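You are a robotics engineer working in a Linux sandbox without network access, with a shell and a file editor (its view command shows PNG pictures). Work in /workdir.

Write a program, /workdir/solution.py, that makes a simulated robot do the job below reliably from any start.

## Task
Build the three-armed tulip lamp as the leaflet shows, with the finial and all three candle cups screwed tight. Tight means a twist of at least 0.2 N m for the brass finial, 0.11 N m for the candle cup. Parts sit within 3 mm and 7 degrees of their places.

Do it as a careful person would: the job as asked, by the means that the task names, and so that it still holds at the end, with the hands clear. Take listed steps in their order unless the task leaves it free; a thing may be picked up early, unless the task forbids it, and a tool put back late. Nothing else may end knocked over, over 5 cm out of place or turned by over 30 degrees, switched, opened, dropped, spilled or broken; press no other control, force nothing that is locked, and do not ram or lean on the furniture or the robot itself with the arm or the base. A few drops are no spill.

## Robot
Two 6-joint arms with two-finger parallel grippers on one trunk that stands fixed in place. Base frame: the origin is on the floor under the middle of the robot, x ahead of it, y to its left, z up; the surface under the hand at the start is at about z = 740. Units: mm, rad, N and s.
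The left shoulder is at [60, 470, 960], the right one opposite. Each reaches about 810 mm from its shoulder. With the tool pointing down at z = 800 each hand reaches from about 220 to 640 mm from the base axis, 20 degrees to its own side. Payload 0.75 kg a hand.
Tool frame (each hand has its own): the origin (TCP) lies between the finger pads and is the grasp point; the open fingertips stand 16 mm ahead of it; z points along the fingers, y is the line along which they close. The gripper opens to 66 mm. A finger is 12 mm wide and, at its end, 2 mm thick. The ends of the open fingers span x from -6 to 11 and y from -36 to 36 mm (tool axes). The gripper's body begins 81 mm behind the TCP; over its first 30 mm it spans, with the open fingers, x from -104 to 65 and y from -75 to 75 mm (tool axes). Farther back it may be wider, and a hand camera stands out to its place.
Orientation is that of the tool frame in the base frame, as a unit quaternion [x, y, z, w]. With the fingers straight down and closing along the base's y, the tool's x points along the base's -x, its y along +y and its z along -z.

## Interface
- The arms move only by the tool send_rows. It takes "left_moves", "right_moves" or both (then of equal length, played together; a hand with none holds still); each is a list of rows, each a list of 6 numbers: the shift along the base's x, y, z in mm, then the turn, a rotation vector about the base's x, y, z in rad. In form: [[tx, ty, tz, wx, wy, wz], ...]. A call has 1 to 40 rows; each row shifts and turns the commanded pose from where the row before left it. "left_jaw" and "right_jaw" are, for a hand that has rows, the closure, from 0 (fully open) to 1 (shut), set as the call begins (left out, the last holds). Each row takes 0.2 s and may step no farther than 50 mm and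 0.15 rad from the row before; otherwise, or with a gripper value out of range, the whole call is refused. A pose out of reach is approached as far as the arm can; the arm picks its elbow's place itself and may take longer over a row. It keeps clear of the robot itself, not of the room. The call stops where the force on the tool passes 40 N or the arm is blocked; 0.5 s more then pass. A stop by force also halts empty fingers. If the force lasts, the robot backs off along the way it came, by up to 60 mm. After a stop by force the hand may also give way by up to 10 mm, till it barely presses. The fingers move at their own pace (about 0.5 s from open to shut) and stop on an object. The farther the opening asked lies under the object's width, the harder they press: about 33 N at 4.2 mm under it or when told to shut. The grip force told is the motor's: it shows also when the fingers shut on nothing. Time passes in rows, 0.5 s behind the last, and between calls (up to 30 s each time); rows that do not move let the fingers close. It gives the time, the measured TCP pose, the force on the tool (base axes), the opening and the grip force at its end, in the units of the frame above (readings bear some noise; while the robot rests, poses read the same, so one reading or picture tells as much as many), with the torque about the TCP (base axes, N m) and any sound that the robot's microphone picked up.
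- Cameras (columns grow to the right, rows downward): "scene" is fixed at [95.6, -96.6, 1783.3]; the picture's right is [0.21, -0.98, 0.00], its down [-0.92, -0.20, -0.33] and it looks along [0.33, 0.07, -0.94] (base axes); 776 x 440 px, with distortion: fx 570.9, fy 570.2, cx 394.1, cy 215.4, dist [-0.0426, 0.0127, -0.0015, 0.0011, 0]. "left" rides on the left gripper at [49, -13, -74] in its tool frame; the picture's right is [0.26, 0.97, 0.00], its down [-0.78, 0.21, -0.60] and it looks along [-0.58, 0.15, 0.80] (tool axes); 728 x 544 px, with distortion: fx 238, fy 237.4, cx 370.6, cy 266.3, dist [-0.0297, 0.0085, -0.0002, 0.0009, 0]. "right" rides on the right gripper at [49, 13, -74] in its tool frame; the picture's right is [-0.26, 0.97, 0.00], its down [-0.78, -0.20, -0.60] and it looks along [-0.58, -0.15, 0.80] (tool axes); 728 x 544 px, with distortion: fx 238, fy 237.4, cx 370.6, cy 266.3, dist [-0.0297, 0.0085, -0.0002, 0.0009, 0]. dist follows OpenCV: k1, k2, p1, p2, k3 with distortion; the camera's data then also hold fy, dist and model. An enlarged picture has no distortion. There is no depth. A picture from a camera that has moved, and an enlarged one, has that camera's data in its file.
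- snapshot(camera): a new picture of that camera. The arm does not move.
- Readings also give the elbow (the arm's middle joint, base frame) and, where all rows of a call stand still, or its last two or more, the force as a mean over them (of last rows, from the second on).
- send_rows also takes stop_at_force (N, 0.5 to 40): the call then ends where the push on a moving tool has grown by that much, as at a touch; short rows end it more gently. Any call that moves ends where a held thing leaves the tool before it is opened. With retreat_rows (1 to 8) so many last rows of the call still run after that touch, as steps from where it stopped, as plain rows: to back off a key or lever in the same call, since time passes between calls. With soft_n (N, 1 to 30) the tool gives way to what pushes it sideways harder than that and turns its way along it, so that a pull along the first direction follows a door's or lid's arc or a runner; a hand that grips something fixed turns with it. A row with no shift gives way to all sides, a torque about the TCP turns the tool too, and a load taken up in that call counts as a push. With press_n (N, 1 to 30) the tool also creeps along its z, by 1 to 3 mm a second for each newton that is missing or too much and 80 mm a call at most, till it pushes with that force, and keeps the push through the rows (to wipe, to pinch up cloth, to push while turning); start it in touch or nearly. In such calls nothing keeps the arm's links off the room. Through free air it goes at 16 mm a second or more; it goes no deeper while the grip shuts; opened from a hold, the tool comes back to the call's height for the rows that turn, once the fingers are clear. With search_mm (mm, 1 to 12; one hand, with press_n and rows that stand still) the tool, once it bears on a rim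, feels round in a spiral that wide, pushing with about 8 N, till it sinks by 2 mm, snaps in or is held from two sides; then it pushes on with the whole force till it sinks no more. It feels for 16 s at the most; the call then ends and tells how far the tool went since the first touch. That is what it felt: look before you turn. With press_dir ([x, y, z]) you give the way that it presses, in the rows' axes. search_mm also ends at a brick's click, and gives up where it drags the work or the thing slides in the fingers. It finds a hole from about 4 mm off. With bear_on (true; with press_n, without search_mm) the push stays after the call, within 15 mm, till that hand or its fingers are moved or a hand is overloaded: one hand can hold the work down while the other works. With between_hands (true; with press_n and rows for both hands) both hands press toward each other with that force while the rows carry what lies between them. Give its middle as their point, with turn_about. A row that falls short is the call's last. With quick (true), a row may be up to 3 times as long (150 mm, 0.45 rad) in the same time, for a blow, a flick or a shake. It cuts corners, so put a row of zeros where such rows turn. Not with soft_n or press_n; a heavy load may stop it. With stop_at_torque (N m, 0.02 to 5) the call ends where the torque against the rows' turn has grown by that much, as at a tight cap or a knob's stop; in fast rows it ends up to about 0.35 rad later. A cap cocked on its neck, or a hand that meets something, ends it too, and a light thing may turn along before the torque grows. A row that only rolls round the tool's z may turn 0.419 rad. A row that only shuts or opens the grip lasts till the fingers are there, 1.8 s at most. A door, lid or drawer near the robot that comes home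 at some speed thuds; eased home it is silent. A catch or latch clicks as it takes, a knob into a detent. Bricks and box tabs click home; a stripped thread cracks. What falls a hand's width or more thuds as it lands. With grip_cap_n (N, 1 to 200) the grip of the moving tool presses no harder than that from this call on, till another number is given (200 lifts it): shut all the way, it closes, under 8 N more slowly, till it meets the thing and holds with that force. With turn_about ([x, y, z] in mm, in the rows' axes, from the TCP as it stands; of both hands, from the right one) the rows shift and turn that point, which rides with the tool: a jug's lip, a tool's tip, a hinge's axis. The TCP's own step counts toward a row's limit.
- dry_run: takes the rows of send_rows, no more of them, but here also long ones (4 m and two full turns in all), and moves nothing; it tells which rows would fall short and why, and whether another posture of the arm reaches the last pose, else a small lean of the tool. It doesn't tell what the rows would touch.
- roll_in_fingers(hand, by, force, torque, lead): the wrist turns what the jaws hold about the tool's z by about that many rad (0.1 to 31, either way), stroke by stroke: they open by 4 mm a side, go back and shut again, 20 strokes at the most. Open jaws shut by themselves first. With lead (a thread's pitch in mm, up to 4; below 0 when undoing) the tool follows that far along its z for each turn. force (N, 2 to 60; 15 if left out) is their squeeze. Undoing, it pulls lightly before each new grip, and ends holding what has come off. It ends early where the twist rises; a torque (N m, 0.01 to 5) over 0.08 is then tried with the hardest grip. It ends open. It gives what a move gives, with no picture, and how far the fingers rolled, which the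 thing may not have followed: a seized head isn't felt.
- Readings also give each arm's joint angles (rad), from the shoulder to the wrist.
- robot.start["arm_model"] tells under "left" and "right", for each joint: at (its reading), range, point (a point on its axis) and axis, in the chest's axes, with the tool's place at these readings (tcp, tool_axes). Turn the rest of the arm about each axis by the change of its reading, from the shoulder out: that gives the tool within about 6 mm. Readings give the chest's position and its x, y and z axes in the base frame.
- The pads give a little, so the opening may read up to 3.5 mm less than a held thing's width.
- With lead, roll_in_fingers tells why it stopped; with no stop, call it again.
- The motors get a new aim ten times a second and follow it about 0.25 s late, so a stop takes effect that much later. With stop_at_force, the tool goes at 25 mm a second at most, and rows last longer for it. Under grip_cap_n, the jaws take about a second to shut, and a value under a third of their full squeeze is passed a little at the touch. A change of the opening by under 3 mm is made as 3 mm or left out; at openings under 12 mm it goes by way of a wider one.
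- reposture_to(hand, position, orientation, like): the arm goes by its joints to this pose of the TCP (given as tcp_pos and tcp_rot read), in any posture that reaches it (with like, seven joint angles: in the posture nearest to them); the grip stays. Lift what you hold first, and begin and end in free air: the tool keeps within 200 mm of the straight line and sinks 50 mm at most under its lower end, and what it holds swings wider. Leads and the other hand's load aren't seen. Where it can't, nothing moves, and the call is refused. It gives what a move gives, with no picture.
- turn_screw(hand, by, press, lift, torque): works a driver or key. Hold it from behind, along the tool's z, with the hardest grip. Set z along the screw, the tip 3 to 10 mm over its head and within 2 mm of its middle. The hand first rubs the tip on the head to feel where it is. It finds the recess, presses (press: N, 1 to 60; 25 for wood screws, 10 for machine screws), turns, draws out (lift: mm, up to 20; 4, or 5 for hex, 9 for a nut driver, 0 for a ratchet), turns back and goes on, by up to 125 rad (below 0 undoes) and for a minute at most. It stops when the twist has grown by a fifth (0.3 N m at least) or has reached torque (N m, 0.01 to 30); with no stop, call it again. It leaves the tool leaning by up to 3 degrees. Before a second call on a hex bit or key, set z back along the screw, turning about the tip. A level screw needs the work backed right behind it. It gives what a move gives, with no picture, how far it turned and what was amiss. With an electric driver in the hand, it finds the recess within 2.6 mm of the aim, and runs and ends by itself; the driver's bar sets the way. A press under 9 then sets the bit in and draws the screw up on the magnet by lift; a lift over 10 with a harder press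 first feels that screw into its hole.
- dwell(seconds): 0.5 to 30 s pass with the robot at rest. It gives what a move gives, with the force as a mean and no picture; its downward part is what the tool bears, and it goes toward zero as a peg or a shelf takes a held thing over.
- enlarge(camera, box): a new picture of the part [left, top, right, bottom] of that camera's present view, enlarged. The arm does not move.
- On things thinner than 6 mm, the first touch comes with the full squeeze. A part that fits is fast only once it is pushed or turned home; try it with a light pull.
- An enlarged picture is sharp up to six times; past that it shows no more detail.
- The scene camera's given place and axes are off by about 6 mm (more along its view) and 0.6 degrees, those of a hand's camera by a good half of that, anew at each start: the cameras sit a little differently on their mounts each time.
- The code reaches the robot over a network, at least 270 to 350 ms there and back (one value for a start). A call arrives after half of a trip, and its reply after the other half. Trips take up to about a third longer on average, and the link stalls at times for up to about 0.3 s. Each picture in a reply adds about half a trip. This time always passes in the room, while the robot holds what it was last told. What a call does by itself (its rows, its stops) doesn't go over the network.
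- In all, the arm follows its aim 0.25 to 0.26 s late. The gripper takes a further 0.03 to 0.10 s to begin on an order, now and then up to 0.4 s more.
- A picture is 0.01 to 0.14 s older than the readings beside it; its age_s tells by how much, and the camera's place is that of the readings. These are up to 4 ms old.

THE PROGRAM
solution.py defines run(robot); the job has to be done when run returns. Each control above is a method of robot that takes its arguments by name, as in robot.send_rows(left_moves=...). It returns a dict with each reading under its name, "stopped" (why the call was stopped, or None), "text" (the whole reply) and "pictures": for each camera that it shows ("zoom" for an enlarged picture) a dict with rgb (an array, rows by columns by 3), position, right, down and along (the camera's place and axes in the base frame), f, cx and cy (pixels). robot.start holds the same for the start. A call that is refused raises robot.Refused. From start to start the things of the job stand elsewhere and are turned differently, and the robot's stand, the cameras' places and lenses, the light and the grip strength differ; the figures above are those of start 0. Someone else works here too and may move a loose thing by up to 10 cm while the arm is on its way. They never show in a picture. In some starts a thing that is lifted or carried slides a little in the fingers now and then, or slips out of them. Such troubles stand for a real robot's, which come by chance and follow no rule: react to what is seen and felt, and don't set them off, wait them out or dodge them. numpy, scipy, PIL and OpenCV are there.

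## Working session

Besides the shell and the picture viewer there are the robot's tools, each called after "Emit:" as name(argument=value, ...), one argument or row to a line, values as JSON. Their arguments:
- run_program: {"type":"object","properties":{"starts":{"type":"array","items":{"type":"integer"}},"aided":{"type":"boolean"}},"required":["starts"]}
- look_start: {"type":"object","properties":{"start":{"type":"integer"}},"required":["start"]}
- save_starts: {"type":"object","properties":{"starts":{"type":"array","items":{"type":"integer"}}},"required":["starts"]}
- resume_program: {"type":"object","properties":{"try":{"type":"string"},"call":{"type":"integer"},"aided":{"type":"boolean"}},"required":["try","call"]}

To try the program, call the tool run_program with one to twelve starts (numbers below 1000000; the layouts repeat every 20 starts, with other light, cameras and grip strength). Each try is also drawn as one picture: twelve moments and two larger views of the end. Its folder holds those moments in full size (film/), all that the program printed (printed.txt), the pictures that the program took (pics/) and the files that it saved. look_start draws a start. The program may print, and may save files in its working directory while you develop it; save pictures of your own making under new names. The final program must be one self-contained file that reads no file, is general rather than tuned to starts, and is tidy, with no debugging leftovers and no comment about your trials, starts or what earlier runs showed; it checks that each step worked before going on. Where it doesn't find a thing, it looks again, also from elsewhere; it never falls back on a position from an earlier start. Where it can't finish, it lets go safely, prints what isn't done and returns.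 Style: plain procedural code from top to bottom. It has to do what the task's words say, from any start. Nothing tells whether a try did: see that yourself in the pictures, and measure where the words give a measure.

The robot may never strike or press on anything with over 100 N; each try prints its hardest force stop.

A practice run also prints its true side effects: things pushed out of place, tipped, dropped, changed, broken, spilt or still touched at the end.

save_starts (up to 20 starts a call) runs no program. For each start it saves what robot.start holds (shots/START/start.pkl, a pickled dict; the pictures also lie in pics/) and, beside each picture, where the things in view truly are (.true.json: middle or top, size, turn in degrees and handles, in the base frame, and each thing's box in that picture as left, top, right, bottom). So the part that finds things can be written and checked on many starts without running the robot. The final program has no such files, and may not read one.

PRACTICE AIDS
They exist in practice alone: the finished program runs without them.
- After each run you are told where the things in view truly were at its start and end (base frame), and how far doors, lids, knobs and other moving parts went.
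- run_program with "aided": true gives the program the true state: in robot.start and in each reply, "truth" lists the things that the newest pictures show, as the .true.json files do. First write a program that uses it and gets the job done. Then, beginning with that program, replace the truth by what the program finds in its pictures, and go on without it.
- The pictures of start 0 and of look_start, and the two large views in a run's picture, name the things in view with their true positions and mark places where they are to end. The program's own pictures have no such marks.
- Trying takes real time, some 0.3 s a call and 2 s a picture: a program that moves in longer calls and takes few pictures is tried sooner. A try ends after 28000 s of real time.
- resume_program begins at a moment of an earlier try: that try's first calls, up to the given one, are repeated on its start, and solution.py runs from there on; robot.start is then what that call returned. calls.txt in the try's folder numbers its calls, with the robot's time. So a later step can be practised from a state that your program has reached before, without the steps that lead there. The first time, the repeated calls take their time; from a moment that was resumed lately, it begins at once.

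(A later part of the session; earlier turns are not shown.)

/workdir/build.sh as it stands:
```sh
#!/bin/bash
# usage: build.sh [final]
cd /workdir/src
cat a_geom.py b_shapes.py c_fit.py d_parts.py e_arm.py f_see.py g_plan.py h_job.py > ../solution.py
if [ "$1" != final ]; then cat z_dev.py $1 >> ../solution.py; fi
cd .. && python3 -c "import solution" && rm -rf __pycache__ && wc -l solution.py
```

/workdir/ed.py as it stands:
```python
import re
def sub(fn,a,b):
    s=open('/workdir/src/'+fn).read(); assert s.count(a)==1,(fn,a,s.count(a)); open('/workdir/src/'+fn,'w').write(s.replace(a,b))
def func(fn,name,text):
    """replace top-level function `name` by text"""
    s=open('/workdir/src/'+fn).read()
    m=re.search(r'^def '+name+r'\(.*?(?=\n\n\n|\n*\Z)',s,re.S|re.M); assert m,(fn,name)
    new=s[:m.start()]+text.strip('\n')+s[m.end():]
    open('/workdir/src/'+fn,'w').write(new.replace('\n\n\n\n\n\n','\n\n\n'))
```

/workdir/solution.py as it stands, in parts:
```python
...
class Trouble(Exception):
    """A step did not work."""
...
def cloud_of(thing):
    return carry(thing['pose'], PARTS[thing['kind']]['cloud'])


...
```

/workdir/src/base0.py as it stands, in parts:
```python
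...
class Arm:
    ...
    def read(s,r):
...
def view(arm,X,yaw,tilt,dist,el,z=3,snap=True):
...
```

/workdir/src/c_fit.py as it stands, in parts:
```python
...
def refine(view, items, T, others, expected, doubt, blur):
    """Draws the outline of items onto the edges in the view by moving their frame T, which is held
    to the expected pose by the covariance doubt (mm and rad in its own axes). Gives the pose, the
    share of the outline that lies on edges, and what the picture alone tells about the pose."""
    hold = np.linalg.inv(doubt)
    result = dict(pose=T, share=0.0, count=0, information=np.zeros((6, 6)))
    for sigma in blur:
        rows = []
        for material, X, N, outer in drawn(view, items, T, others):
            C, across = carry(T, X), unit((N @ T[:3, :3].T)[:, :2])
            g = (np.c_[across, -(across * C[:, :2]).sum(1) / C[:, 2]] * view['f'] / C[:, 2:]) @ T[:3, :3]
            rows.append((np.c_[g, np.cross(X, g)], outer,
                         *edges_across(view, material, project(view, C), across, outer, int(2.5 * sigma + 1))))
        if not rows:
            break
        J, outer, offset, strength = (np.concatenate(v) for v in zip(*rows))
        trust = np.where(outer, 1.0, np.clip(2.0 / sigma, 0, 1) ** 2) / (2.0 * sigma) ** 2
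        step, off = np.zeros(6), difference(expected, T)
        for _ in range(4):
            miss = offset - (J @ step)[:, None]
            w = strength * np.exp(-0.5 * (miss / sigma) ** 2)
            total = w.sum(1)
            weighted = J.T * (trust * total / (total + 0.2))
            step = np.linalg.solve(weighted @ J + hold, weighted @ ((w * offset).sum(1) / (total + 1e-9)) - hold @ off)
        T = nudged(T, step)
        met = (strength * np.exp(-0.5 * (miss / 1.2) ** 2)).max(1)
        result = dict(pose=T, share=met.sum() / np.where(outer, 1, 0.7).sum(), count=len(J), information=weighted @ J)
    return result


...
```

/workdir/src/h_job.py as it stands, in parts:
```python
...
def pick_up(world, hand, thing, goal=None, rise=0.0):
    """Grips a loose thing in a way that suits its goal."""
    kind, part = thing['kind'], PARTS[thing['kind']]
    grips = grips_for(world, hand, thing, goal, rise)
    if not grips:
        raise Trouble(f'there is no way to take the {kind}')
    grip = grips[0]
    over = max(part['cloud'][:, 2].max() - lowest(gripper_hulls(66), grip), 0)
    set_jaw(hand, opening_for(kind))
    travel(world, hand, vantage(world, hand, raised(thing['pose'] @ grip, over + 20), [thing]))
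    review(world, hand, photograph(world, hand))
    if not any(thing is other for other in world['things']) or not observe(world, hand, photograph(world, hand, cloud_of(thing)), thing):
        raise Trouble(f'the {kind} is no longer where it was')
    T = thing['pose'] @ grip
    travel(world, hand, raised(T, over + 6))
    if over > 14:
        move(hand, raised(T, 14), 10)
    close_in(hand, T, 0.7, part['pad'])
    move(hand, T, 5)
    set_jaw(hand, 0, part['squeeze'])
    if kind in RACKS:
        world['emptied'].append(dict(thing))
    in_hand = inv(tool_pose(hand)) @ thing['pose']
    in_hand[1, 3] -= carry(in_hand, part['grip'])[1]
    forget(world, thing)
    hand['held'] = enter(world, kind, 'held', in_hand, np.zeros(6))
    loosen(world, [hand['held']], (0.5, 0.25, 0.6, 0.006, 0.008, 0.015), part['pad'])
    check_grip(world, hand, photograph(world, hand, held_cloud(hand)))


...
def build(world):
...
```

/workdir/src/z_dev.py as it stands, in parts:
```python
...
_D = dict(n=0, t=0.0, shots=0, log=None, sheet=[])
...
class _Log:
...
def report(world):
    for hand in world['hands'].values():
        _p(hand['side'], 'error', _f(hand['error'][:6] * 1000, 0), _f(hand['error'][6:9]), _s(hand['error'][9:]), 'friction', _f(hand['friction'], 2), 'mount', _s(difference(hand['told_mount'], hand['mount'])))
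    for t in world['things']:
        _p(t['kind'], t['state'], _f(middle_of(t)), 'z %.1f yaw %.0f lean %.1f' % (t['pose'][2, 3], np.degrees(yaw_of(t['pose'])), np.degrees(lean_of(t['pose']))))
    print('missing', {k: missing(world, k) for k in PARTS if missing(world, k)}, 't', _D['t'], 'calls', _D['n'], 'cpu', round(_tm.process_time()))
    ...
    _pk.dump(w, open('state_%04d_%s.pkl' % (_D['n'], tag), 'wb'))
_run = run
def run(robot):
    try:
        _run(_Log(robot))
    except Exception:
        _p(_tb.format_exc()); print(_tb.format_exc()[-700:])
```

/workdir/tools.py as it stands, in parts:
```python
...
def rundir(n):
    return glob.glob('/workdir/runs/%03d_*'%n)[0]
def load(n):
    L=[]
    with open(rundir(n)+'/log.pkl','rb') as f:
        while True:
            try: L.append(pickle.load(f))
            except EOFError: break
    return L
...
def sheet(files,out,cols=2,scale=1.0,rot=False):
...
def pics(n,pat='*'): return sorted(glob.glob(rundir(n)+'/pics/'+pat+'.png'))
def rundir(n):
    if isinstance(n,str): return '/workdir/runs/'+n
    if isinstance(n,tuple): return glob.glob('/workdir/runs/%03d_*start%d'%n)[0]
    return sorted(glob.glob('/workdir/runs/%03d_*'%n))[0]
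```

```bash
cd /workdir && python3 - <<'E'
from tools import *
L=load((14,3))
for n,name,kw,r in L:
    if 159<n<166 and name=='send_rows':
        m=np.array(kw['right_moves'])
        print(n,len(m),m[:8].sum(0)[:3],r['t'],r['right_tcp_pos'],r['right_ft_force'],r['right_grip_width'],r['right_grip_force'],r['stopped'])
        if n==163: print(r['text']); print(m[:9]); print([k for k in r])
print(pics((14,3))[-3:])
sheet(pics((14,3))[-2:]+sorted(glob.glob(rundir((14,3))+'/film/*'))[-2:],'v/a.png',2)
E
```

```text
160 1 [0. 0. 0.] 306.9 [254.2, -402.6, 779.9] [1.6, 1.6, 9.5] 20.8 32.7 None
162 7 [ 8.5  3.3 37.1] 309.9 [253.6, -402.3, 808.8] [-1.1, -2.0, -14.2] 20.8 33.5 None
163 40 [ -4.1   0.7 104.8] 313.4 [253.6, -400.6, 907.4] [-0.9, -0.2, 0.6] 0.0 24.8 stopped in row 8 (right hand): the held thing left the tool; the commanded pose is now the measured one
t: 313.4
left_tcp_pos: [311.3, 409.7, 997.8]
left_tcp_rot: [-0.005, 1.0, 0.011, -0.001]
left_ft_force: [0.1, 0.5, 0.4]
left_wrist_torque: [0.02, 0.01, -0.04]
left_grip_width: 66.0
left_grip_force: 0.1
left_joint angles: [0.251, -0.304, 0.0, 2.098, -0.019, 1.356, 0.265]
left_elbow: [27.8, 478.0, 1264.1]
right_tcp_pos: [253.6, -400.6, 907.4]
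right_tcp_rot: [-0.672, 0.741, 0.012, 0.006]
right_ft_force: [-0.9, -0.2, 0.6]
right_wrist_torque: [-0.04, 0.03, -0.01]
right_grip_width: 0.0
right_grip_force: 24.8
right_joint angles: [0.319, -0.365, 0.0, 2.477, 0.03, 1.03, -1.169]
right_elbow: [10.9, -486.0, 1260.9]
right joints allow a turn about the tool's z of: [4.189, -1.745]
chest position: [0.0, 0.0, 960.1]
chest axes: [[1.0, 0.0, 0.0], [0.0, 1.0, 0.0], [0.0, 0.0, 1.0]]
stopped in row 8 (right hand): the held thing left the tool; the commanded pose is now the measured one
[[-0.9   -0.4    2.4   -0.002  0.003  0.   ]
 [-0.3    0.2    9.     0.001  0.     0.001]
 [-0.4    0.2   13.2    0.002  0.001  0.001]
 [-0.5    0.2   16.1    0.002  0.001  0.002]
 [-0.6    0.2   17.5    0.002  0.001  0.002]
 [-0.5    0.1   17.4    0.001  0.     0.002]
 [-0.5    0.1   16.     0.001  0.     0.002]
 [-0.4    0.1   13.2    0.001  0.     0.002]
 [-0.3    0.     9.     0.001  0.     0.001]]
['stopped', 'text', 't', 'left_tcp_pos', 'left_tcp_rot', 'left_ft_force', 'left_wrist_torque', 'left_grip_width', 'left_grip_force', 'left_joint angles', 'left_elbow', 'right_tcp_pos', 'right_tcp_rot', 'right_ft_force', 'right_wrist_torque', 'right_grip_width', 'right_grip_force', 'right_joint angles', 'right_elbow', "right joints allow a turn about the tool's z of", 'chest position', 'chest axes', 'stopped in row 8 (right hand)']
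164 40 [ 4.3  3.9 20.5] 322.2 [286.2, -176.5, 926.3] [-7.3, -11.7, -1.9] 0.0 24.9 None
165 27 [ 9.5 69.   1.1] 328.4 [308.3, -27.2, 927.7] [-9.9, -17.4, -3.7] 0.0 24.6 None
['/workdir/runs/014_start3/pics/186_zoom.png', '/workdir/runs/014_start3/pics/193_zoom.png', '/workdir/runs/014_start3/pics/199_zoom.png']
```

View /workdir/v/a.png

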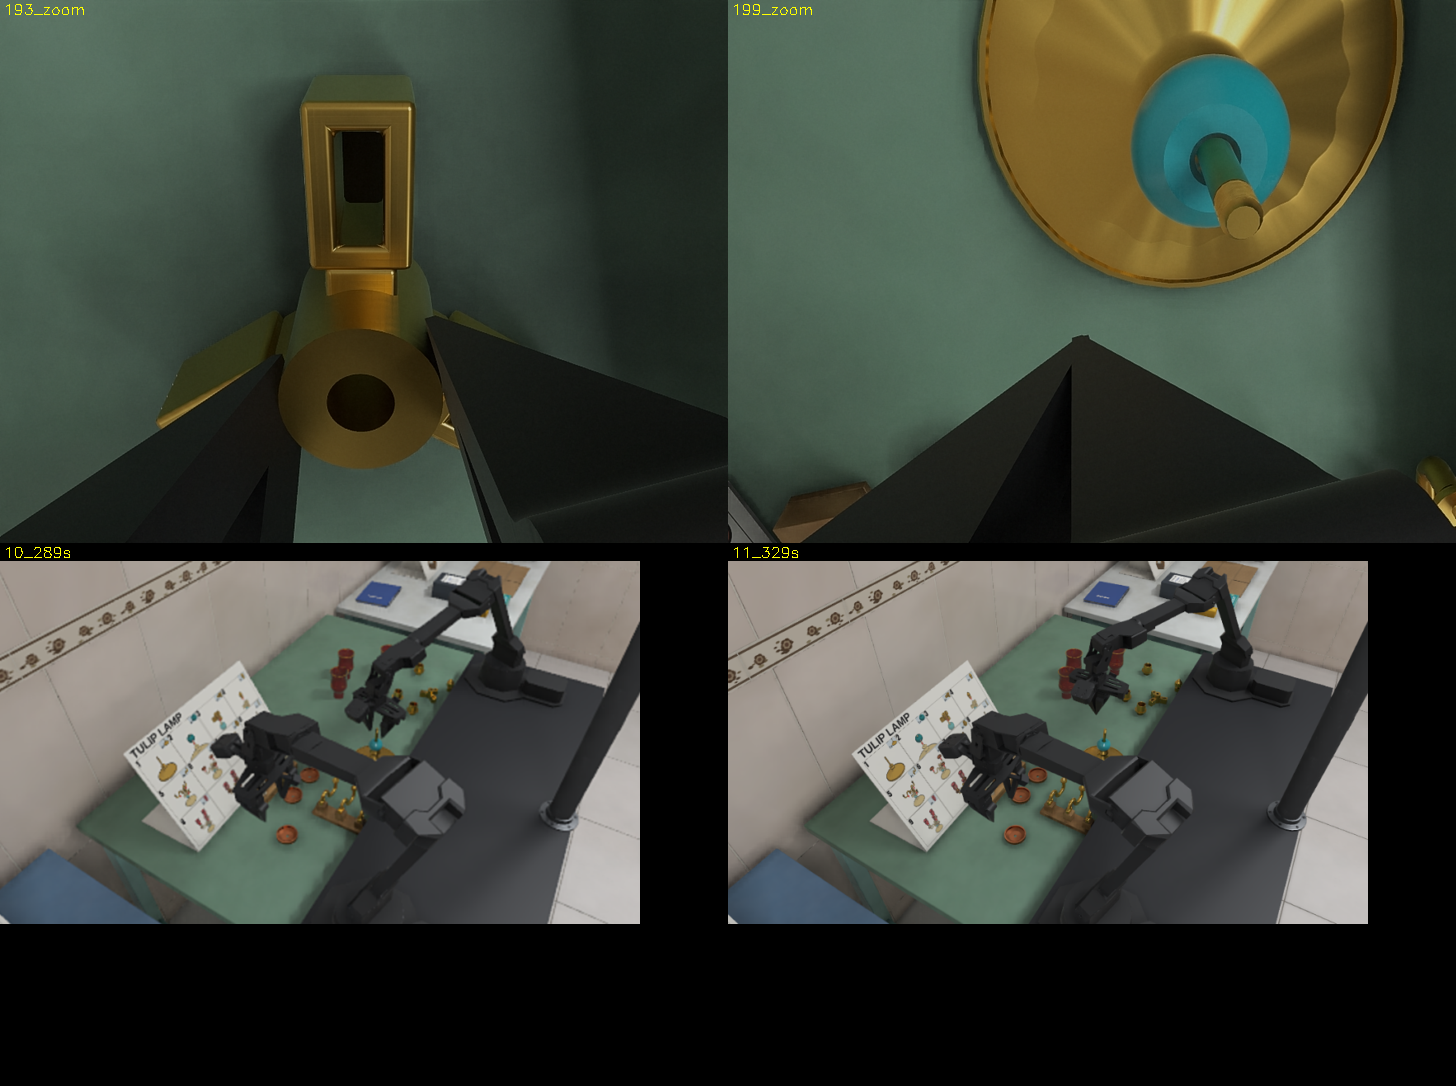

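```bash
cd /workdir && python3 - <<'E'
from tools import *
fs=[glob.glob(rundir((14,0))+'/fits/%04d_*'%n)[0] for n in (146,147,151,153,161,169,173,175,176,189)]
sheet([cv2.imread(f) for f in fs],'v/b.png',5,0.85)
E
```

```text
(no output)
```

View /workdir/v/b.png

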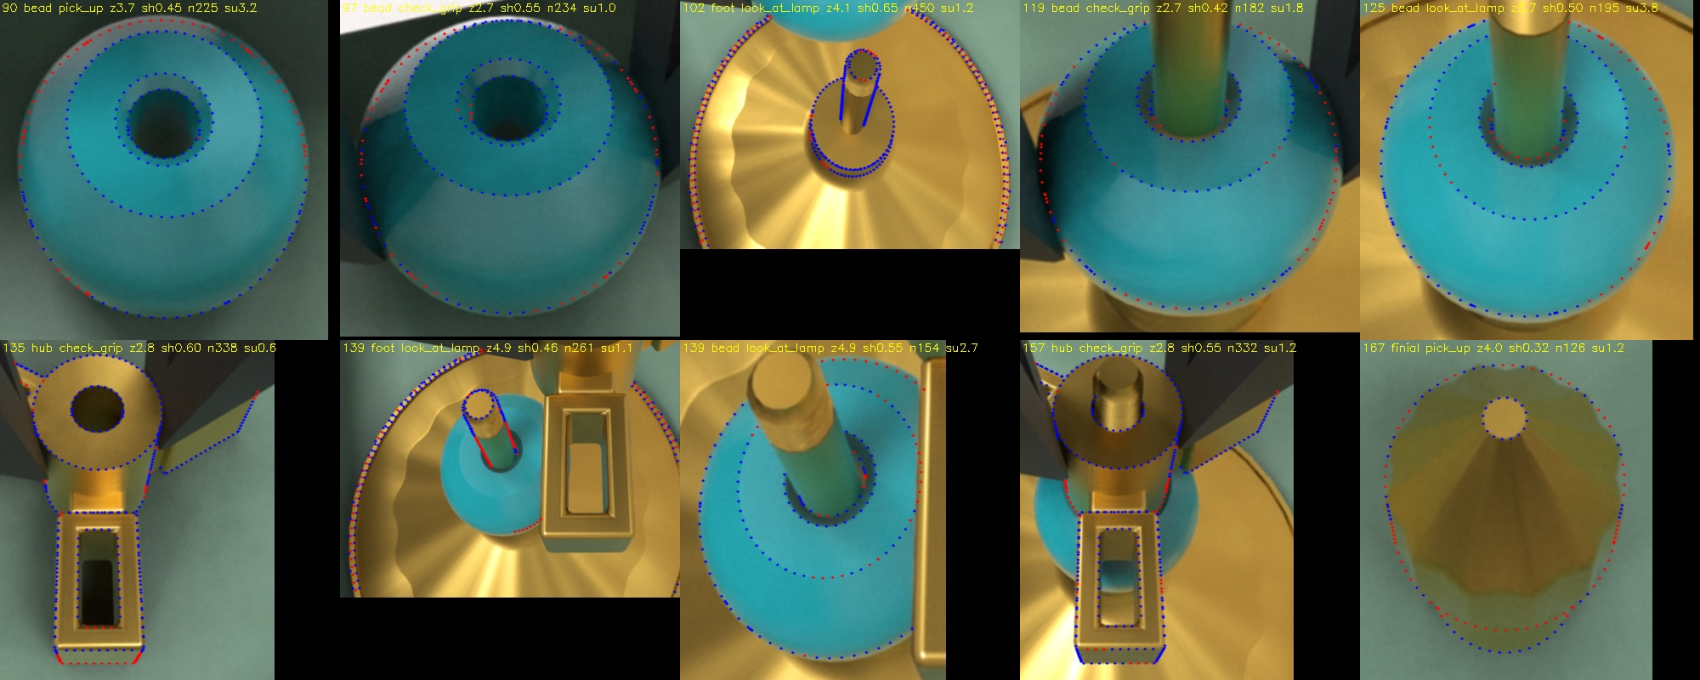

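```bash
cd /workdir && python3 - <<'E'
from ed import *
sub('c_fit.py',"""    for sigma in blur:
        rows = []""","""    finest = max(1.0, 0.2 * view['f'] / max(np.linalg.norm(T[:3, 3]), 60))
    for sigma in np.maximum(blur, 0.9 * finest):
        rows = []""")
sub('c_fit.py',"(miss / 1.2) ** 2","(miss / (1.2 * finest)) ** 2")
sub('h_job.py',"cloud_of(thing)), thing):\n        raise Trouble(f'the {kind} is no","cloud_of(thing)), thing, 0.3):\n        raise Trouble(f'the {kind} is no")
sub('z_dev.py',"""        _run(_Log(robot))""","""        if robot.start['t'] > 1:
            import base64
            _D['n'], world = _pk.loads(base64.b64decode(_RESUME)); r = _Log(robot)
            for h in world['hands'].values(): h['robot'] = r
            try: _resumed(world)
            finally: report(world)
        else:
            _run(_Log(robot))""")
sub('z_dev.py',"_run = run\n","def _resumed(world): build(world)\n_run = run\n")
E
cat > mkres.py <<'E'
# usage: mkres.py RUN START TAG [extra.py]  -> builds solution.py with the state embedded; prints the call number
import sys,glob,pickle,base64,os
from tools import rundir
d=rundir((int(sys.argv[1]),int(sys.argv[2])))
f=sorted(glob.glob(d+'/state_*%s*.pkl'%sys.argv[3]))[-1]
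n=int(os.path.basename(f).split('_')[1])
open('src/resume_state.py','w').write('\n_RESUME = %r\n'%base64.b64encode(pickle.dumps((n,pickle.load(open(f,'rb'))))).decode()+(open('src/'+sys.argv[4]).read() if len(sys.argv)>4 else ''))
os.system('./build.sh resume_state.py')
print(f,n); os.system('grep -n "" %s/calls.txt | sed -n "%d,%dp" | cut -c1-120'%(d,n-1,n+2))
E
python3 mkres.py 14 0 done_hub
```

```text
1569 solution.py
162:162 351.3 s snapshot
163:163 352.3 s enlarge
164:164 354.4 s send_rows
165:165 361.9 s send_rows
/workdir/runs/014_start0/state_0163_done_hub.pkl 163
```

Emit:
resume_program(
  try="014_start0",
  call=163,
)

```text
start 0: the program ran to its end; ended at 972 s after 158 calls; force stops 0; side effects: laleh arm2 is still touched; picture: runs/015_start0/film.png
truly, at the start (base frame, mm): lamp foot middle [390.0, -103.0, 806.0], turned -58.0 degrees; turquoise bead middle [220.0, -253.0, 754.0], turned -97.0 degrees; lamp hub middle [286.0, -383.0, 756.0], turned -64.0 degrees; lamp arm middle [260.0, 165.0, 782.0], turned -90.0 degrees; drip pan middle [450.0, 63.0, 746.0], turned -98.0 degrees; short candle middle [530.0, 240.0, 780.0], turned -90.0 degrees; tulip shade middle [609.0, -256.0, 790.0], turned -112.0 degrees; lamp arm middle [315.0, 165.0, 782.0], turned -90.0 degrees; drip pan middle [434.0, 165.0, 746.0], turned -91.0 degrees; short candle middle [530.0, 180.0, 780.0], turned -90.0 degrees; tulip shade middle [484.0, -261.0, 790.0], turned -59.0 degrees; lamp arm middle [370.0, 165.0, 782.0], turned -90.0 degrees; drip pan middle [437.0, 309.0, 746.0], turned -114.0 degrees; short candle middle [530.0, 120.0, 780.0], turned -90.0 degrees; tulip shade middle [496.0, -455.0, 790.0], turned -88.0 degrees; brass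 finial middle [266.0, -463.0, 764.0], turned -77.0 degrees
truly, at the end (base frame, mm): lamp foot middle [282.0, -26.0, 806.0], turned -50.0 degrees; turquoise bead middle [282.0, -26.0, 814.0], turned 151.0 degrees; lamp hub middle [282.0, -21.0, 844.0], turned -9.0 degrees; lamp arm middle [290.0, 32.0, 854.0], turned 81.0 degrees; drip pan middle [450.0, 63.0, 746.0], turned -98.0 degrees; short candle middle [530.0, 240.0, 780.0], turned -90.0 degrees; tulip shade middle [609.0, -256.0, 790.0], turned -112.0 degrees; lamp arm middle [226.0, -48.0, 854.0], turned -159.0 degrees; drip pan middle [434.0, 165.0, 746.0], turned -91.0 degrees; short candle middle [530.0, 180.0, 780.0], turned -90.0 degrees; tulip shade middle [484.0, -261.0, 790.0], turned -59.0 degrees; lamp arm middle [347.0, -39.0, 889.0], turned 12.0 degrees; drip pan middle [437.0, 309.0, 746.0], turned -114.0 degrees; short candle middle [530.0, 120.0, 780.0], turned -90.0 degrees; tulip shade middle [496.0, -455.0, 790.0], turned -88.0 degrees; brass finial middle [282.0, -26.0, 887.0], turned 75.0 degrees
missing {} t 970.7 calls 321 cpu 23
recent call last):
  File "solution.py", line 1562, in run
    try: _resumed(world)
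         ~~~~~~~~^^^^^^^
  File "solution.py", line 1554, in _resumed
    def _resumed(world): build(world)
                         ~~~~~^^^^^^^
  File "solution.py", line 1452, in build
    mount(world, 'arm', hub, upright(0, 0, 0, k * deg(120)) @ pose((24, 0, 20)), [hub])
    ~~~~~^^^^^^^^^^^^^^^^^^^^^^^^^^^^^^^^^^^^^^^^^^^^^^^^^^^^^^^^^^^^^^^^^^^^^^^^^^^^^^
  File "solution.py", line 1380, in mount
    seat = insert(world, hand, base, seat, targets)
  File "solution.py", line 1356, in insert
    raise Trouble(f'the {kind} does not go into its place')
<run_path>.Trouble: the arm does not go into its place
```

```bash
cd /workdir; ls runs | tail -2
```

```text
014_start3
015_start0
```

```bash
cd /workdir && sed -n '1,/BUILT finial/p' runs/015_start0/dev.txt | grep -v "^left_\|^chest\|elbow" | cut -c1-420
```

```text
[163 0s] site (275.00 -25.00 0.26)
[165 362s]   move r 30 free (271.6 -470.7 823.5) miss (-0.53 -1.03 -1.79)(-3 -1 0) F (1 1 8)
[166 362s]    fit#1 166 finial review z1.0 sh0.67 n127 su1.2 (0.33 -0.33 -4.28)(-0 16 0)
[166 362s]    fit#2 166 cup review z1.0 sh0.68 n397 su1.9 (3.62 -1.11 -4.50)(-8 -19 -1)
[166 362s]    fit#3 166 shade review z1.0 sh0.71 n414 su0.6 (-0.18 0.21 0.11)(-4 3 1)
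[167 362s]    fit#4 167 finial pick_up z4.0 sh0.33 n125 su1.3 (-0.12 0.23 0.83)(-3 4 -1)
[168 364s]   move r 2 free (271.7 -470.7 809.5) miss (0.10 0.15 -0.95)(4 8 3) F (2 -2 7)
[169 366s]   move r 4 free (271.7 -470.7 788.0) miss (-0.07 -0.44 1.02)(-1 -5 0) F (3 2 7)
[170 369s]   move r 3 free (271.7 -470.7 780.0) miss (-0.30 1.08 0.12)(-1 -5 -0) F (2 1 8)
[171 370s]   move r 1 free (271.7 -470.7 778.7) miss (-0.82 0.02 0.23)(2 5 -4) F (2 -0 8)
[172 372s]   move r 1 free (271.7 -470.7 777.3) miss (-0.93 -0.16 0.22)(1 5 -1) F (-6 -0 7)
[173 374s]   move r 1 free (271.7 -470.7 775.8) miss (-0.97 -0.29 -0.50)(1 5 -1) F (1 -0 8)
[174 376s]   move r 1 free (271.7 -470.7 775.1) miss (0.85 -0.07 0.49)(-4 -3 -2) F (2 0 6)
[175 378s]   move r 3 free (271.7 -470.7 788.0) miss (1.38 0.20 0.60)(-0 -7 -0) F (-2 -1 -12)
[176 380s]   move r 3 free (271.7 -470.7 780.0) miss (0.33 -0.02 0.12)(-1 -1 1) F (4 0 4)
[177 382s]   move r 2 free (271.7 -470.7 774.0) miss (0.06 -0.25 -0.61)(-1 2 1) F (2 1 7)
[179 384s]    fit#5 179 finial check_grip z2.8 sh0.41 n168 su0.5 (-0.38 -0.02 0.27)(0 6 0)
[179 384s]    fit#6 179 finial check_grip z2.8 sh0.41 n168 su0.2 (-0.37 -0.04 0.21)(0 7 0)
[180 386s]   move r 6 touch (271.7 -470.7 804.2) miss (0.78 -0.16 0.76)(3 -4 1) F (-1 1 -13)
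[182 398s]   move r 46 free (280.6 -9.1 921.2) miss (0.59 0.87 1.85)(3 -2 3) F (-7 -16 -3)
[183 398s]    fit#7 183 finial check_grip z2.8 sh0.18 n166 su3.0 (-1.79 0.31 1.63)(-1 17 0)
[183 398s]    fit#8 183 finial check_grip z2.8 sh0.45 n165 su0.9 (-0.18 0.04 -3.85)(2 8 -0)
[184 398s]    fit#9 184 hub look_at_lamp z3.5 sh0.47 n582 su1.0 (-0.25 -0.26 0.19)(4 6 1)
[184 398s]    fit#10 184 hub look_at_lamp z3.5 sh0.47 n582 su0.9 (-0.25 -0.26 0.18)(4 6 1)
[184 398s]    fit#11 184 foot look_at_lamp z3.5 sh0.54 n302 su1.0 (0.52 0.15 -0.44)(2 -4 -0)
[185 402s]   move r 3 free (280.7 -29.0 924.8) miss (0.85 -0.96 -0.86)(0 -1 -7) F (10 20 -1)
[186 404s]   move r 3 free (280.7 -29.0 917.8) miss (-0.28 0.19 0.36)(-2 4 -1) F (0 2 5)
[187 406s]   move r 1 free (280.7 -29.0 916.2) miss (0.08 0.79 1.18)(5 -5 4) F (-7 -12 -1)
[188 408s]   move r 1 free (280.7 -29.0 913.8) miss (-0.85 0.37 -0.91)(0 3 0) F (10 18 -2)
[189 410s]   move r 1 free (280.7 -29.0 913.5) miss (0.62 0.01 2.18)(0 -2 1) F (-2 -5 0)
[190 411s]   move r 3 free (280.7 -29.0 925.8) miss (-0.45 0.75 -0.79)(1 3 0) F (1 1 -8)
[191 414s]   move r 3 free (280.7 -29.0 917.8) miss (0.12 -0.07 -1.94)(1 -0 1) F (1 1 5)
[192 416s]   move r 2 touch (280.7 -29.0 915.1) miss (0.14 -0.73 -0.43)(-0 -1 1) F (1 2 4)
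[193 418s]   move r 2 touch (280.7 -29.0 910.4) miss (-0.62 -0.78 -0.43)(-0 0 1) F (1 2 4)
[194 420s]   move r 2 touch (280.7 -29.0 905.8) miss (-0.50 -0.38 -0.81)(-1 1 1) F (1 1 4)
[194 420s] REACHED finial 8.806858570410327
[195 506s] REPLY roll_in_fingers None {'fingers rolled': 6.318}
[195 506s] t: 505.9
right_tcp_pos: [284.3, -37.1, 895.3]
right_tcp_rot: [0.787, 0.616, -0.034, 0.002]
right_ft_force: [-1.1, 0.0, 2.8]
right_mean force: [0.16, -0.36, 2.13]
right_wrist_torque: [0.1, 0.0, 0.03]
right_grip_width: 66.0
right_grip_force: 0.0
right_joint angles: [1.082, 0.572, 0.0, 1.286, 0.024, 1.346, 2.889]
fingers rolled: 6.318
strokes: 7 (280.9 -32.0 893.7)
[197 541s] REPLY roll_in_fingers the arm has no room for the strokes {'fingers rolled': 0.262}
[197 541s] t: 541.0
right_tcp_pos: [286.1, -38.7, 894.1]
right_tcp_rot: [0.565, 0.824, -0.035, -0.011]
right_ft_force: [5.5, 8.2, 0.5]
right_wrist_torque: [0.27, -0.11, 0.07]
right_grip_width: 21.6
right_grip_force: 12.8
right_joint angles: [1.075, 0.574, 0.0, 1.288, 0.031, 1.346, 2.269]
fingers rolled: 0.262
strokes: 3
stopped: the arm has no room for the strokes (282.6 -33.6 892.3)
[199 576s] REPLY roll_in_fingers the arm has no room for the strokes {'fingers rolled': 1.274}
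[199 576s] t: 575.7
right_tcp_pos: [284.8, -37.8, 894.7]
right_tcp_rot: [0.705, 0.708, -0.037, -0.006]
right_ft_force: [-0.8, -3.0, 0.5]
right_wrist_torque: [0.26, -0.19, 0.08]
right_grip_width: 21.8
right_grip_force: 13.0
right_joint angles: [1.077, 0.574, 0.0, 1.286, 0.033, 1.349, 2.635]
fingers rolled: 1.274
strokes: 4
stopped: the arm has no room for the strokes (281.3 -32.8 892.9)
[201 622s] REPLY roll_in_fingers the arm has no room for the strokes {'fingers rolled': 3.735}
[201 622s] t: 621.7
right_tcp_pos: [287.2, -37.2, 890.3]
right_tcp_rot: [0.706, 0.707, -0.032, -0.005]
right_ft_force: [2.9, 2.4, 0.2]
right_wrist_torque: [0.08, 0.01, 0.05]
right_grip_width: 21.1
right_grip_force: 13.1
right_joint angles: [1.077, 0.578, 0.0, 1.295, 0.03, 1.326, 2.639]
fingers rolled: 3.735
strokes: 6
stopped: the arm has no room for the strokes (283.5 -32.1 888.6)
[203 686s] REPLY roll_in_fingers None {'fingers rolled': 6.301}
[203 686s] t: 686.0
right_tcp_pos: [287.1, -37.5, 889.6]
right_tcp_rot: [0.667, 0.744, -0.032, -0.007]
right_ft_force: [1.5, 3.2, 1.6]
right_mean force: [1.12, 2.7, 0.36]
right_wrist_torque: [-0.1, 0.13, 0.01]
right_grip_width: 53.0
right_grip_force: 0.1
right_joint angles: [1.075, 0.579, 0.0, 1.295, 0.031, 1.326, 2.527]
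fingers rolled: 6.301
strokes: 6 (283.6 -32.4 887.9)
[205 750s] REPLY roll_in_fingers None {'fingers rolled': 6.178}
[205 750s] t: 749.7
right_tcp_pos: [286.6, -38.0, 886.9]
right_tcp_rot: [0.791, 0.611, -0.033, 0.002]
right_ft_force: [-2.0, -3.0, 0.3]
right_mean force: [-1.39, -3.25, -0.6]
right_wrist_torque: [0.04, 0.04, 0.04]
right_grip_width: 33.7
right_grip_force: 0.0
right_joint angles: [1.079, 0.583, 0.0, 1.299, 0.023, 1.321, 2.897]
fingers rolled: 6.178
strokes: 7 (283.0 -32.8 885.1)
[208 754s]   move r 8 free (283.1 -32.7 937.9) miss (-2.39 -3.43 -12.81)(-26 12 1) F (-0 -2 -7)
[210 757s]   move r 1 free (285.6 -29.6 956.7) miss (0.42 0.90 0.91)(3 -1 -0) F (2 5 -6)
[211 757s]    fit#12 211 finial review z1.0 sh0.46 n128 su4.1 (-0.81 -4.23 4.15)(-20 -38 0)
[211 757s]    fit#13 211 hub review z1.0 sh0.52 n405 su2.6 (-0.53 0.77 -0.99)(-0 3 -34)
[212 757s]    fit#14 212 finial look_at_lamp z4.5 sh0.27 n127 su3.7 (0.26 -0.35 2.56)(-1 -22 -0)
[212 757s]    fit#15 212 finial look_at_lamp z4.5 sh0.31 n126 su1.4 (-0.51 -0.08 2.36)(3 -8 0)
[212 757s]    fit#16 212 foot look_at_lamp z4.5 sh0.57 n189 su1.2 (-0.60 0.14 0.79)(0 7 0)
[212 757s] BUILT finial False (0.00 -0.10 -0.08)(0 -0 -0)
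```

```bash
cd /workdir && sed -n '/BUILT finial/,/left error/p' runs/015_start0/dev.txt | grep -v " review " | cut -c1-140
```

```text
[212 757s] BUILT finial False (0.00 -0.10 -0.08)(0 -0 -0)
[213 766s]   move r 34 free (310.0 -410.0 1000.0) miss (0.83 0.14 0.96)(6 2 3) F (10 4 0)
[215 775s]   move l 24 free (259.5 161.8 841.6) miss (0.88 0.58 0.97)(-1 -1 1) F (1 -2 6)
[217 775s]    fit#23 217 arm pick_up z2.7 sh0.77 n320 su1.2 (-0.07 0.41 0.13)(0 2 -4)
[218 779s]   move l 2 free (259.3 161.6 827.6) miss (-0.09 0.00 0.14)(1 3 -4) F (1 -3 6)
[219 780s]   move l 3 free (259.3 161.6 809.5) miss (-0.32 -0.37 -0.85)(3 2 -3) F (2 -4 6)
[220 782s]   move l 3 free (259.3 161.6 801.5) miss (0.59 -0.02 1.10)(-0 1 2) F (1 -3 5)
[221 784s]   move l 2 free (259.3 161.6 795.5) miss (1.06 -0.65 -0.23)(-4 -2 2) F (-0 -0 6)
[223 786s]    fit#24 223 arm check_grip z2.1 sh0.72 n276 su0.9 (-0.36 0.17 0.55)(-3 4 -2)
[223 786s]    fit#25 223 arm check_grip z2.1 sh0.71 n277 su0.4 (-0.39 0.18 0.63)(-3 5 -2)
[224 789s]   move l 6 touch (258.9 162.2 825.8) miss (-1.33 0.25 -0.69)(-3 -1 -3) F (-0 2 -11)
[226 800s]   move l 41 free (261.8 26.6 901.8) miss (-0.51 0.14 1.46)(-11 -3 3) F (-8 16 -3)
[227 800s]    fit#26 227 arm check_grip z2.1 sh0.75 n274 su0.6 (-0.17 0.11 0.31)(-1 2 -3)
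[227 800s]    fit#27 227 arm check_grip z2.1 sh0.76 n273 su0.2 (-0.19 0.11 0.35)(-1 2 -3)
[228 800s]    fit#28 228 hub look_at_lamp z2.5 sh0.37 n379 su4.0 (-3.49 1.05 0.90)(-5 9 -28)
[228 800s]    fit#29 228 hub look_at_lamp z2.5 sh0.32 n382 su1.7 (-3.73 1.55 0.56)(-5 5 -6)
[229 803s]   move l 1 free (261.7 26.6 901.7) miss (-1.12 0.97 -2.51)(9 3 -6) F (9 -19 -1)
[230 803s]    fit#30 230 arm check_grip z2.1 sh0.75 n273 su0.3 (-0.10 0.06 0.14)(-0 0 -2)
[230 803s]    fit#31 230 arm check_grip z2.1 sh0.75 n273 su0.1 (-0.11 0.06 0.16)(-1 0 -2)
[231 803s]    fit#32 231 hub look_at_lamp z2.6 sh0.38 n382 su4.1 (-3.73 0.93 0.80)(-7 7 -27)
[231 803s]    fit#33 231 hub look_at_lamp z2.6 sh0.38 n381 su1.8 (-3.69 0.96 0.77)(-7 5 -29)
[232 806s]   move l 3 free (246.2 7.4 901.7) miss (0.13 -3.19 3.45)(-11 -1 -4) F (-5 12 -1)
[233 808s]   move l 2 free (246.2 7.4 894.7) miss (-0.10 -0.41 -0.94)(-5 -2 3) F (-7 17 -1)
[234 810s]   move l 1 free (246.2 7.4 894.3) miss (-0.56 2.27 -1.69)(6 5 1) F (5 -9 -5)
[235 812s]   move l 1 free (246.2 7.4 895.0) miss (0.06 0.79 -2.00)(9 -0 2) F (8 -20 -3)
[236 814s]   move l 1 free (246.2 7.4 896.0) miss (0.10 1.06 -1.75)(6 2 1) F (-6 15 -0)
[237 816s]   move l 1 free (246.2 7.4 896.8) miss (-1.36 0.61 -1.04)(6 2 -2) F (-4 8 1)
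[238 818s]   move l 1 free (246.2 7.4 896.8) miss (-0.03 -0.18 0.89)(1 -0 -4) F (1 -3 2)
[239 820s]   move l 3 touch (246.2 7.4 889.7) miss (-0.29 0.78 -0.46)(1 -0 2) F (2 -4 4)
[240 822s]   move l 3 touch (246.2 7.4 883.6) miss (-0.29 1.13 -1.06)(-0 -0 3) F (1 -4 4)
[241 824s]   move l 3 touch (246.2 7.4 877.5) miss (-0.39 1.26 -0.45)(1 -1 1) F (2 -3 4)
[242 827s]   move l 3 touch (246.2 7.4 871.3) miss (-0.62 0.70 -0.45)(0 4 2) F (1 -2 4)
[243 829s]   move l 3 touch (246.2 7.4 865.2) miss (-0.57 0.76 -2.21)(0 3 1) F (1 -4 7)
[243 829s] REACHED arm -0.29074850183553735
[244 829s]    fit#34 244 arm check_grip z2.1 sh0.72 n265 su1.9 (-0.05 0.10 0.45)(-0 16 -2)
[244 829s]    fit#35 244 arm check_grip z2.1 sh0.73 n266 su0.3 (-0.36 0.06 1.01)(0 23 -2)
[244 829s] SEATED arm (0.09 0.22 -0.08)(-1 8 -1)
[246 833s]   move l 6 free (246.7 6.8 908.2) miss (-0.02 -0.13 -1.16)(-1 -2 -1) F (-2 2 -8)
[248 836s]   move l 1 free (246.9 6.4 917.3) miss (-0.21 0.25 -2.29)(5 3 -0) F (4 -10 -3)
[250 836s]    fit#41 250 arm look_at_lamp z1.7 sh0.57 n317 su1.5 (0.51 0.12 -0.38)(-6 16 4)
[250 836s]    fit#42 250 arm look_at_lamp z1.7 sh0.57 n318 su1.2 (0.77 0.13 -0.69)(-6 17 4)
[250 836s]    fit#43 250 hub look_at_lamp z1.7 sh0.37 n284 su1.6 (0.33 -0.00 1.57)(-1 1 -11)
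[250 836s] BUILT arm True (-0.27 0.24 -0.07)(10 20 -9)
[252 848s]   move l 27 free (314.4 163.2 843.0) miss (-1.03 1.55 0.56)(-2 1 3) F (3 -2 6)
[254 848s]    fit#48 254 arm pick_up z2.6 sh0.74 n321 su0.7 (0.11 0.22 0.06)(-1 1 -3)
[255 851s]   move l 2 free (314.4 163.2 829.0) miss (0.40 -0.09 0.15)(3 -0 4) F (-0 -1 5)
[256 853s]   move l 3 free (314.4 163.2 810.0) miss (0.26 -0.08 0.19)(2 -2 -1) F (1 -1 5)
[257 855s]   move l 3 free (314.4 163.2 802.0) miss (-0.14 -0.10 -0.32)(-2 3 -2) F (1 -1 5)
[258 857s]   move l 2 free (314.4 163.2 796.0) miss (-0.42 -0.15 -0.47)(-3 5 4) F (2 -2 5)
[260 858s]    fit#49 260 arm check_grip z2.1 sh0.69 n271 su1.1 (0.35 0.13 -0.12)(2 0 5)
[260 858s]    fit#50 260 arm check_grip z2.1 sh0.69 n271 su0.7 (0.39 0.16 -0.17)(2 -0 5)
[261 861s]   move l 6 touch (314.1 163.6 826.5) miss (0.73 -2.23 1.86)(-7 -8 -3) F (1 0 -11)
[262 869s]   move l 32 free (242.8 -76.3 902.5) miss (0.53 -0.92 1.54)(-3 1 -4) F (1 -0 4)
[263 869s]    fit#51 263 arm check_grip z2.1 sh0.63 n260 su7.0 (2.31 0.85 -3.44)(19 4 -27)
[263 869s]    fit#52 263 arm check_grip z2.1 sh0.76 n264 su2.5 (3.52 1.33 -6.55)(23 -39 -33)
[264 869s]    fit#53 264 hub look_at_lamp z2.4 sh0.53 n383 su3.7 (-0.56 0.08 1.02)(0 32 0)
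[264 869s]    fit#54 264 hub look_at_lamp z2.4 sh0.52 n383 su3.7 (-0.56 0.08 1.03)(0 32 0)
[265 873s]   move l 5 free (267.4 -81.5 907.9) miss (-0.50 -1.26 0.49)(-1 -3 -0) F (-12 27 -5)
[266 876s]   move l 2 free (267.4 -81.5 900.9) miss (0.29 0.80 0.89)(1 1 -3) F (-3 9 -0)
[267 877s]   move l 1 free (267.4 -81.5 898.8) miss (0.79 1.09 0.28)(1 -1 -3) F (13 -30 -0)
[268 879s]   move l 1 free (267.4 -81.5 897.3) miss (0.51 0.15 -0.64)(0 -2 -1) F (12 -30 0)
[269 881s]   move l 1 free (267.4 -81.5 896.7) miss (0.13 -0.45 -1.10)(-1 -1 8) F (0 -2 -2)
[270 883s]   move l 1 free (267.4 -81.5 896.6) miss (-0.27 -1.00 3.64)(-10 -1 0) F (-5 12 0)
[271 885s]   move l 3 free (267.4 -81.5 908.9) miss (-0.45 0.24 0.49)(-2 -0 1) F (-1 1 -10)
[272 887s]   move l 3 free (267.4 -81.5 900.9) miss (-0.42 1.37 -5.41)(8 3 -1) F (12 -26 1)
[273 889s]   move l 1 free (267.4 -81.5 904.9) miss (0.66 -0.00 1.51)(1 1 -1) F (-2 6 0)
[274 890s]   move l 1 free (267.4 -81.5 902.2) miss (0.60 -0.13 -0.78)(0 0 -1) F (-4 11 0)
[275 892s]   move l 1 free (267.4 -81.5 901.8) miss (-0.68 1.05 0.53)(6 2 0) F (-2 4 0)
[276 894s]   move l 1 free (267.4 -81.5 899.9) miss (0.66 -2.32 2.97)(-12 -5 -0) F (3 -5 4)
[277 896s]   move l 1 free (267.4 -81.5 896.0) miss (1.33 -0.70 0.16)(-5 -3 4) F (8 -15 2)
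[278 898s]   move l 1 free (267.4 -81.5 894.7) miss (0.12 -0.60 2.37)(-1 -0 -2) F (8 -20 2)
[279 900s]   move l 3 free (267.4 -81.5 908.9) miss (-0.27 -0.78 0.85)(-2 -2 -1) F (-1 2 -10)
[280 902s]   move l 3 free (267.4 -81.5 900.9) miss (-0.76 0.98 -3.29)(4 7 -0) F (2 -4 4)
[281 904s]   move l 1 free (267.4 -81.5 902.9) miss (0.53 -1.43 1.52)(-8 -5 -1) F (-2 5 1)
[282 906s]   move l 1 free (267.4 -81.5 900.4) miss (0.16 0.15 0.53)(1 -1 6) F (4 -9 -6)
[283 908s]   move l 2 touch (267.4 -81.5 894.2) miss (-0.45 0.81 -0.53)(6 2 -1) F (-1 2 3)
[284 910s]   move l 3 touch (267.4 -81.5 888.5) miss (-0.58 1.09 -0.75)(3 0 -2) F (2 -5 5)
[285 912s]   move l 3 touch (267.4 -81.5 882.8) miss (-0.36 0.77 0.44)(4 2 -4) F (2 -5 5)
[286 914s]   move l 2 touch (267.4 -81.5 877.1) miss (-0.59 0.83 -1.71)(6 2 -2) F (1 -4 5)
[287 916s]   move l 3 touch (267.4 -81.5 871.4) miss (-0.92 1.13 -1.96)(9 3 -5) F (3 -5 6)
[287 916s] REACHED arm -0.5414980386007073
[288 916s]    fit#55 288 arm check_grip z2.2 sh0.75 n224 su2.3 (0.19 0.16 -0.06)(-3 20 -5)
[288 916s]    fit#56 288 arm check_grip z2.2 sh0.77 n216 su0.4 (-0.55 -0.07 0.82)(-6 27 -3)
[288 916s] SEATED arm (1.40 0.24 -0.48)(5 4 2)
[290 921s]   move l 6 free (268.0 -82.6 909.5) miss (-0.75 0.37 -3.32)(7 5 -6) F (-1 2 -8)
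[292 924s]   move l 1 free (268.9 -83.4 920.3) miss (-0.05 0.05 -2.25)(1 0 2) F (-3 5 -8)
[294 924s]    fit#59 294 arm look_at_lamp z1.8 sh0.78 n307 su1.0 (0.22 0.08 0.33)(1 8 2)
[294 924s]    fit#60 294 arm look_at_lamp z1.8 sh0.78 n308 su0.5 (0.43 0.10 0.11)(1 8 2)
[294 924s]    fit#61 294 hub look_at_lamp z1.8 sh0.43 n257 su1.2 (-0.09 -0.14 -0.21)(-9 -5 2)
[294 924s] BUILT arm True (0.33 -0.12 0.03)(14 18 -1)
[296 933s]   move l 23 free (369.0 162.6 841.8) miss (-0.89 -0.15 0.86)(3 -2 1) F (0 -2 6)
[298 933s]    fit#65 298 arm pick_up z2.8 sh0.76 n323 su1.1 (0.27 0.28 -0.25)(1 -4 -3)
[299 936s]   move l 1 free (369.1 162.6 827.9) miss (0.48 -0.25 0.80)(-1 -3 -1) F (-1 2 4)
[300 937s]   move l 3 free (369.1 162.6 809.8) miss (0.03 0.54 -0.59)(-1 -3 0) F (2 -2 5)
[301 940s]   move l 3 free (369.1 162.6 801.8) miss (0.21 0.57 0.03)(4 2 1) F (3 -2 5)
[302 942s]   move l 2 free (369.1 162.6 795.8) miss (-1.48 1.24 0.26)(2 5 -2) F (-7 6 3)
[304 943s]    fit#66 304 arm check_grip z2.0 sh0.79 n269 su1.2 (-0.49 0.00 0.64)(0 5 6)
[304 943s]    fit#67 304 arm check_grip z2.0 sh0.79 n270 su0.6 (-0.56 -0.01 0.79)(1 6 6)
[305 946s]   move l 6 touch (368.5 160.9 825.6) miss (-0.11 -4.16 19.86)(-22 -16 -3) F (13 -8 -31)
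[307 956s]   move l 41 free (343.2 -44.4 901.7) miss (0.05 -0.81 3.59)(1 -3 -4) F (9 -13 4)
[308 956s]    fit#68 308 arm check_grip z2.0 sh0.16 n255 su2.4 (0.05 -0.18 -0.20)(-1 1 -6)
[308 956s]    fit#69 308 arm check_grip z2.0 sh0.56 n287 su5.4 (3.34 2.60 -15.70)(76 -86 -45)
[309 956s]    fit#70 309 hub look_at_lamp z2.4 sh0.14 n284 su0.7 (0.08 0.74 0.29)(3 -1 -1)
[309 956s]    fit#71 309 hub look_at_lamp z2.4 sh0.14 n284 su0.5 (0.06 0.74 0.28)(3 -1 -0)
[310 960s]   move l 5 free (343.7 -43.0 914.3) miss (1.58 0.80 -1.29)(1 -1 3) F (19 -32 3)
[311 960s]    fit#72 311 arm check_grip z2.2 sh0.55 n278 su2.1 (0.94 0.29 -1.39)(10 -4 -5)
[311 960s]    fit#73 311 arm check_grip z2.2 sh0.71 n272 su2.5 (4.38 0.33 -3.72)(10 10 -3)
[312 960s]    fit#74 312 hub look_at_lamp z3.0 sh0.09 n302 su0.6 (-0.09 0.31 0.46)(-3 3 -0)
[312 960s]    fit#75 312 hub look_at_lamp z3.0 sh0.08 n302 su0.8 (-0.67 -0.12 0.22)(-6 0 -7)
[313 964s]   move l 2 free (339.4 -43.9 917.9) miss (0.54 -0.28 0.07)(-2 -2 -1) F (19 -31 2)
[314 964s]    fit#76 314 arm check_grip z2.4 sh0.72 n277 su1.3 (0.68 0.04 -0.85)(-0 1 0)
[314 964s]    fit#77 314 arm check_grip z2.4 sh0.72 n278 su0.5 (0.72 0.04 -0.81)(-0 3 0)
[315 964s]    fit#78 315 hub look_at_lamp z3.1 sh0.09 n299 su1.6 (-0.26 -0.03 0.24)(-3 13 -3)
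[315 964s]    fit#79 315 hub look_at_lamp z3.1 sh0.09 n300 su1.2 (-0.29 0.02 0.35)(1 10 -6)
[316 967s]   move l 1 free (338.9 -44.0 918.3) miss (0.33 -0.93 1.51)(-3 -1 3) F (-8 12 -2)
[317 967s]    fit#80 317 arm check_grip z2.4 sh0.72 n278 su0.7 (0.31 0.01 -0.44)(-0 2 -0)
[317 967s]    fit#81 317 arm check_grip z2.4 sh0.72 n277 su0.3 (0.33 -0.00 -0.36)(-0 5 0)
[318 967s]    fit#82 318 hub look_at_lamp z3.1 sh0.08 n302 su1.1 (0.09 0.13 0.38)(5 -7 -5)
[318 967s]    fit#83 318 hub look_at_lamp z3.1 sh0.12 n315 su2.4 (-6.34 0.15 -0.00)(-3 3 -31)
[319 971s]   move l 2 free (338.8 -44.1 918.5) miss (-0.71 1.02 -0.17)(4 6 3) F (-15 24 -6)
[320 971s]    fit#84 320 arm check_grip z2.4 sh0.73 n275 su0.5 (0.16 -0.01 -0.19)(-0 3 -0)
[320 971s]    fit#85 320 arm check_grip z2.4 sh0.73 n277 su0.2 (0.16 -0.01 -0.11)(-0 5 -0)
[321 971s]    fit#86 321 hub look_at_lamp z3.1 sh0.09 n307 su1.6 (-0.39 -0.22 1.02)(-8 6 -10)
[321 971s]    fit#87 321 hub look_at_lamp z3.1 sh0.09 n305 su0.5 (-0.44 0.07 0.12)(1 1 -17)
[321 971s] left error (3 5 7 -30 -18 -33) (-3.3 -9.6 2.8) (0.10 0.01 -0.08)(-0 0 -0) friction (0.89 0.94 1.26 0.88 0.95 0.88) mount (4.70 -0
```

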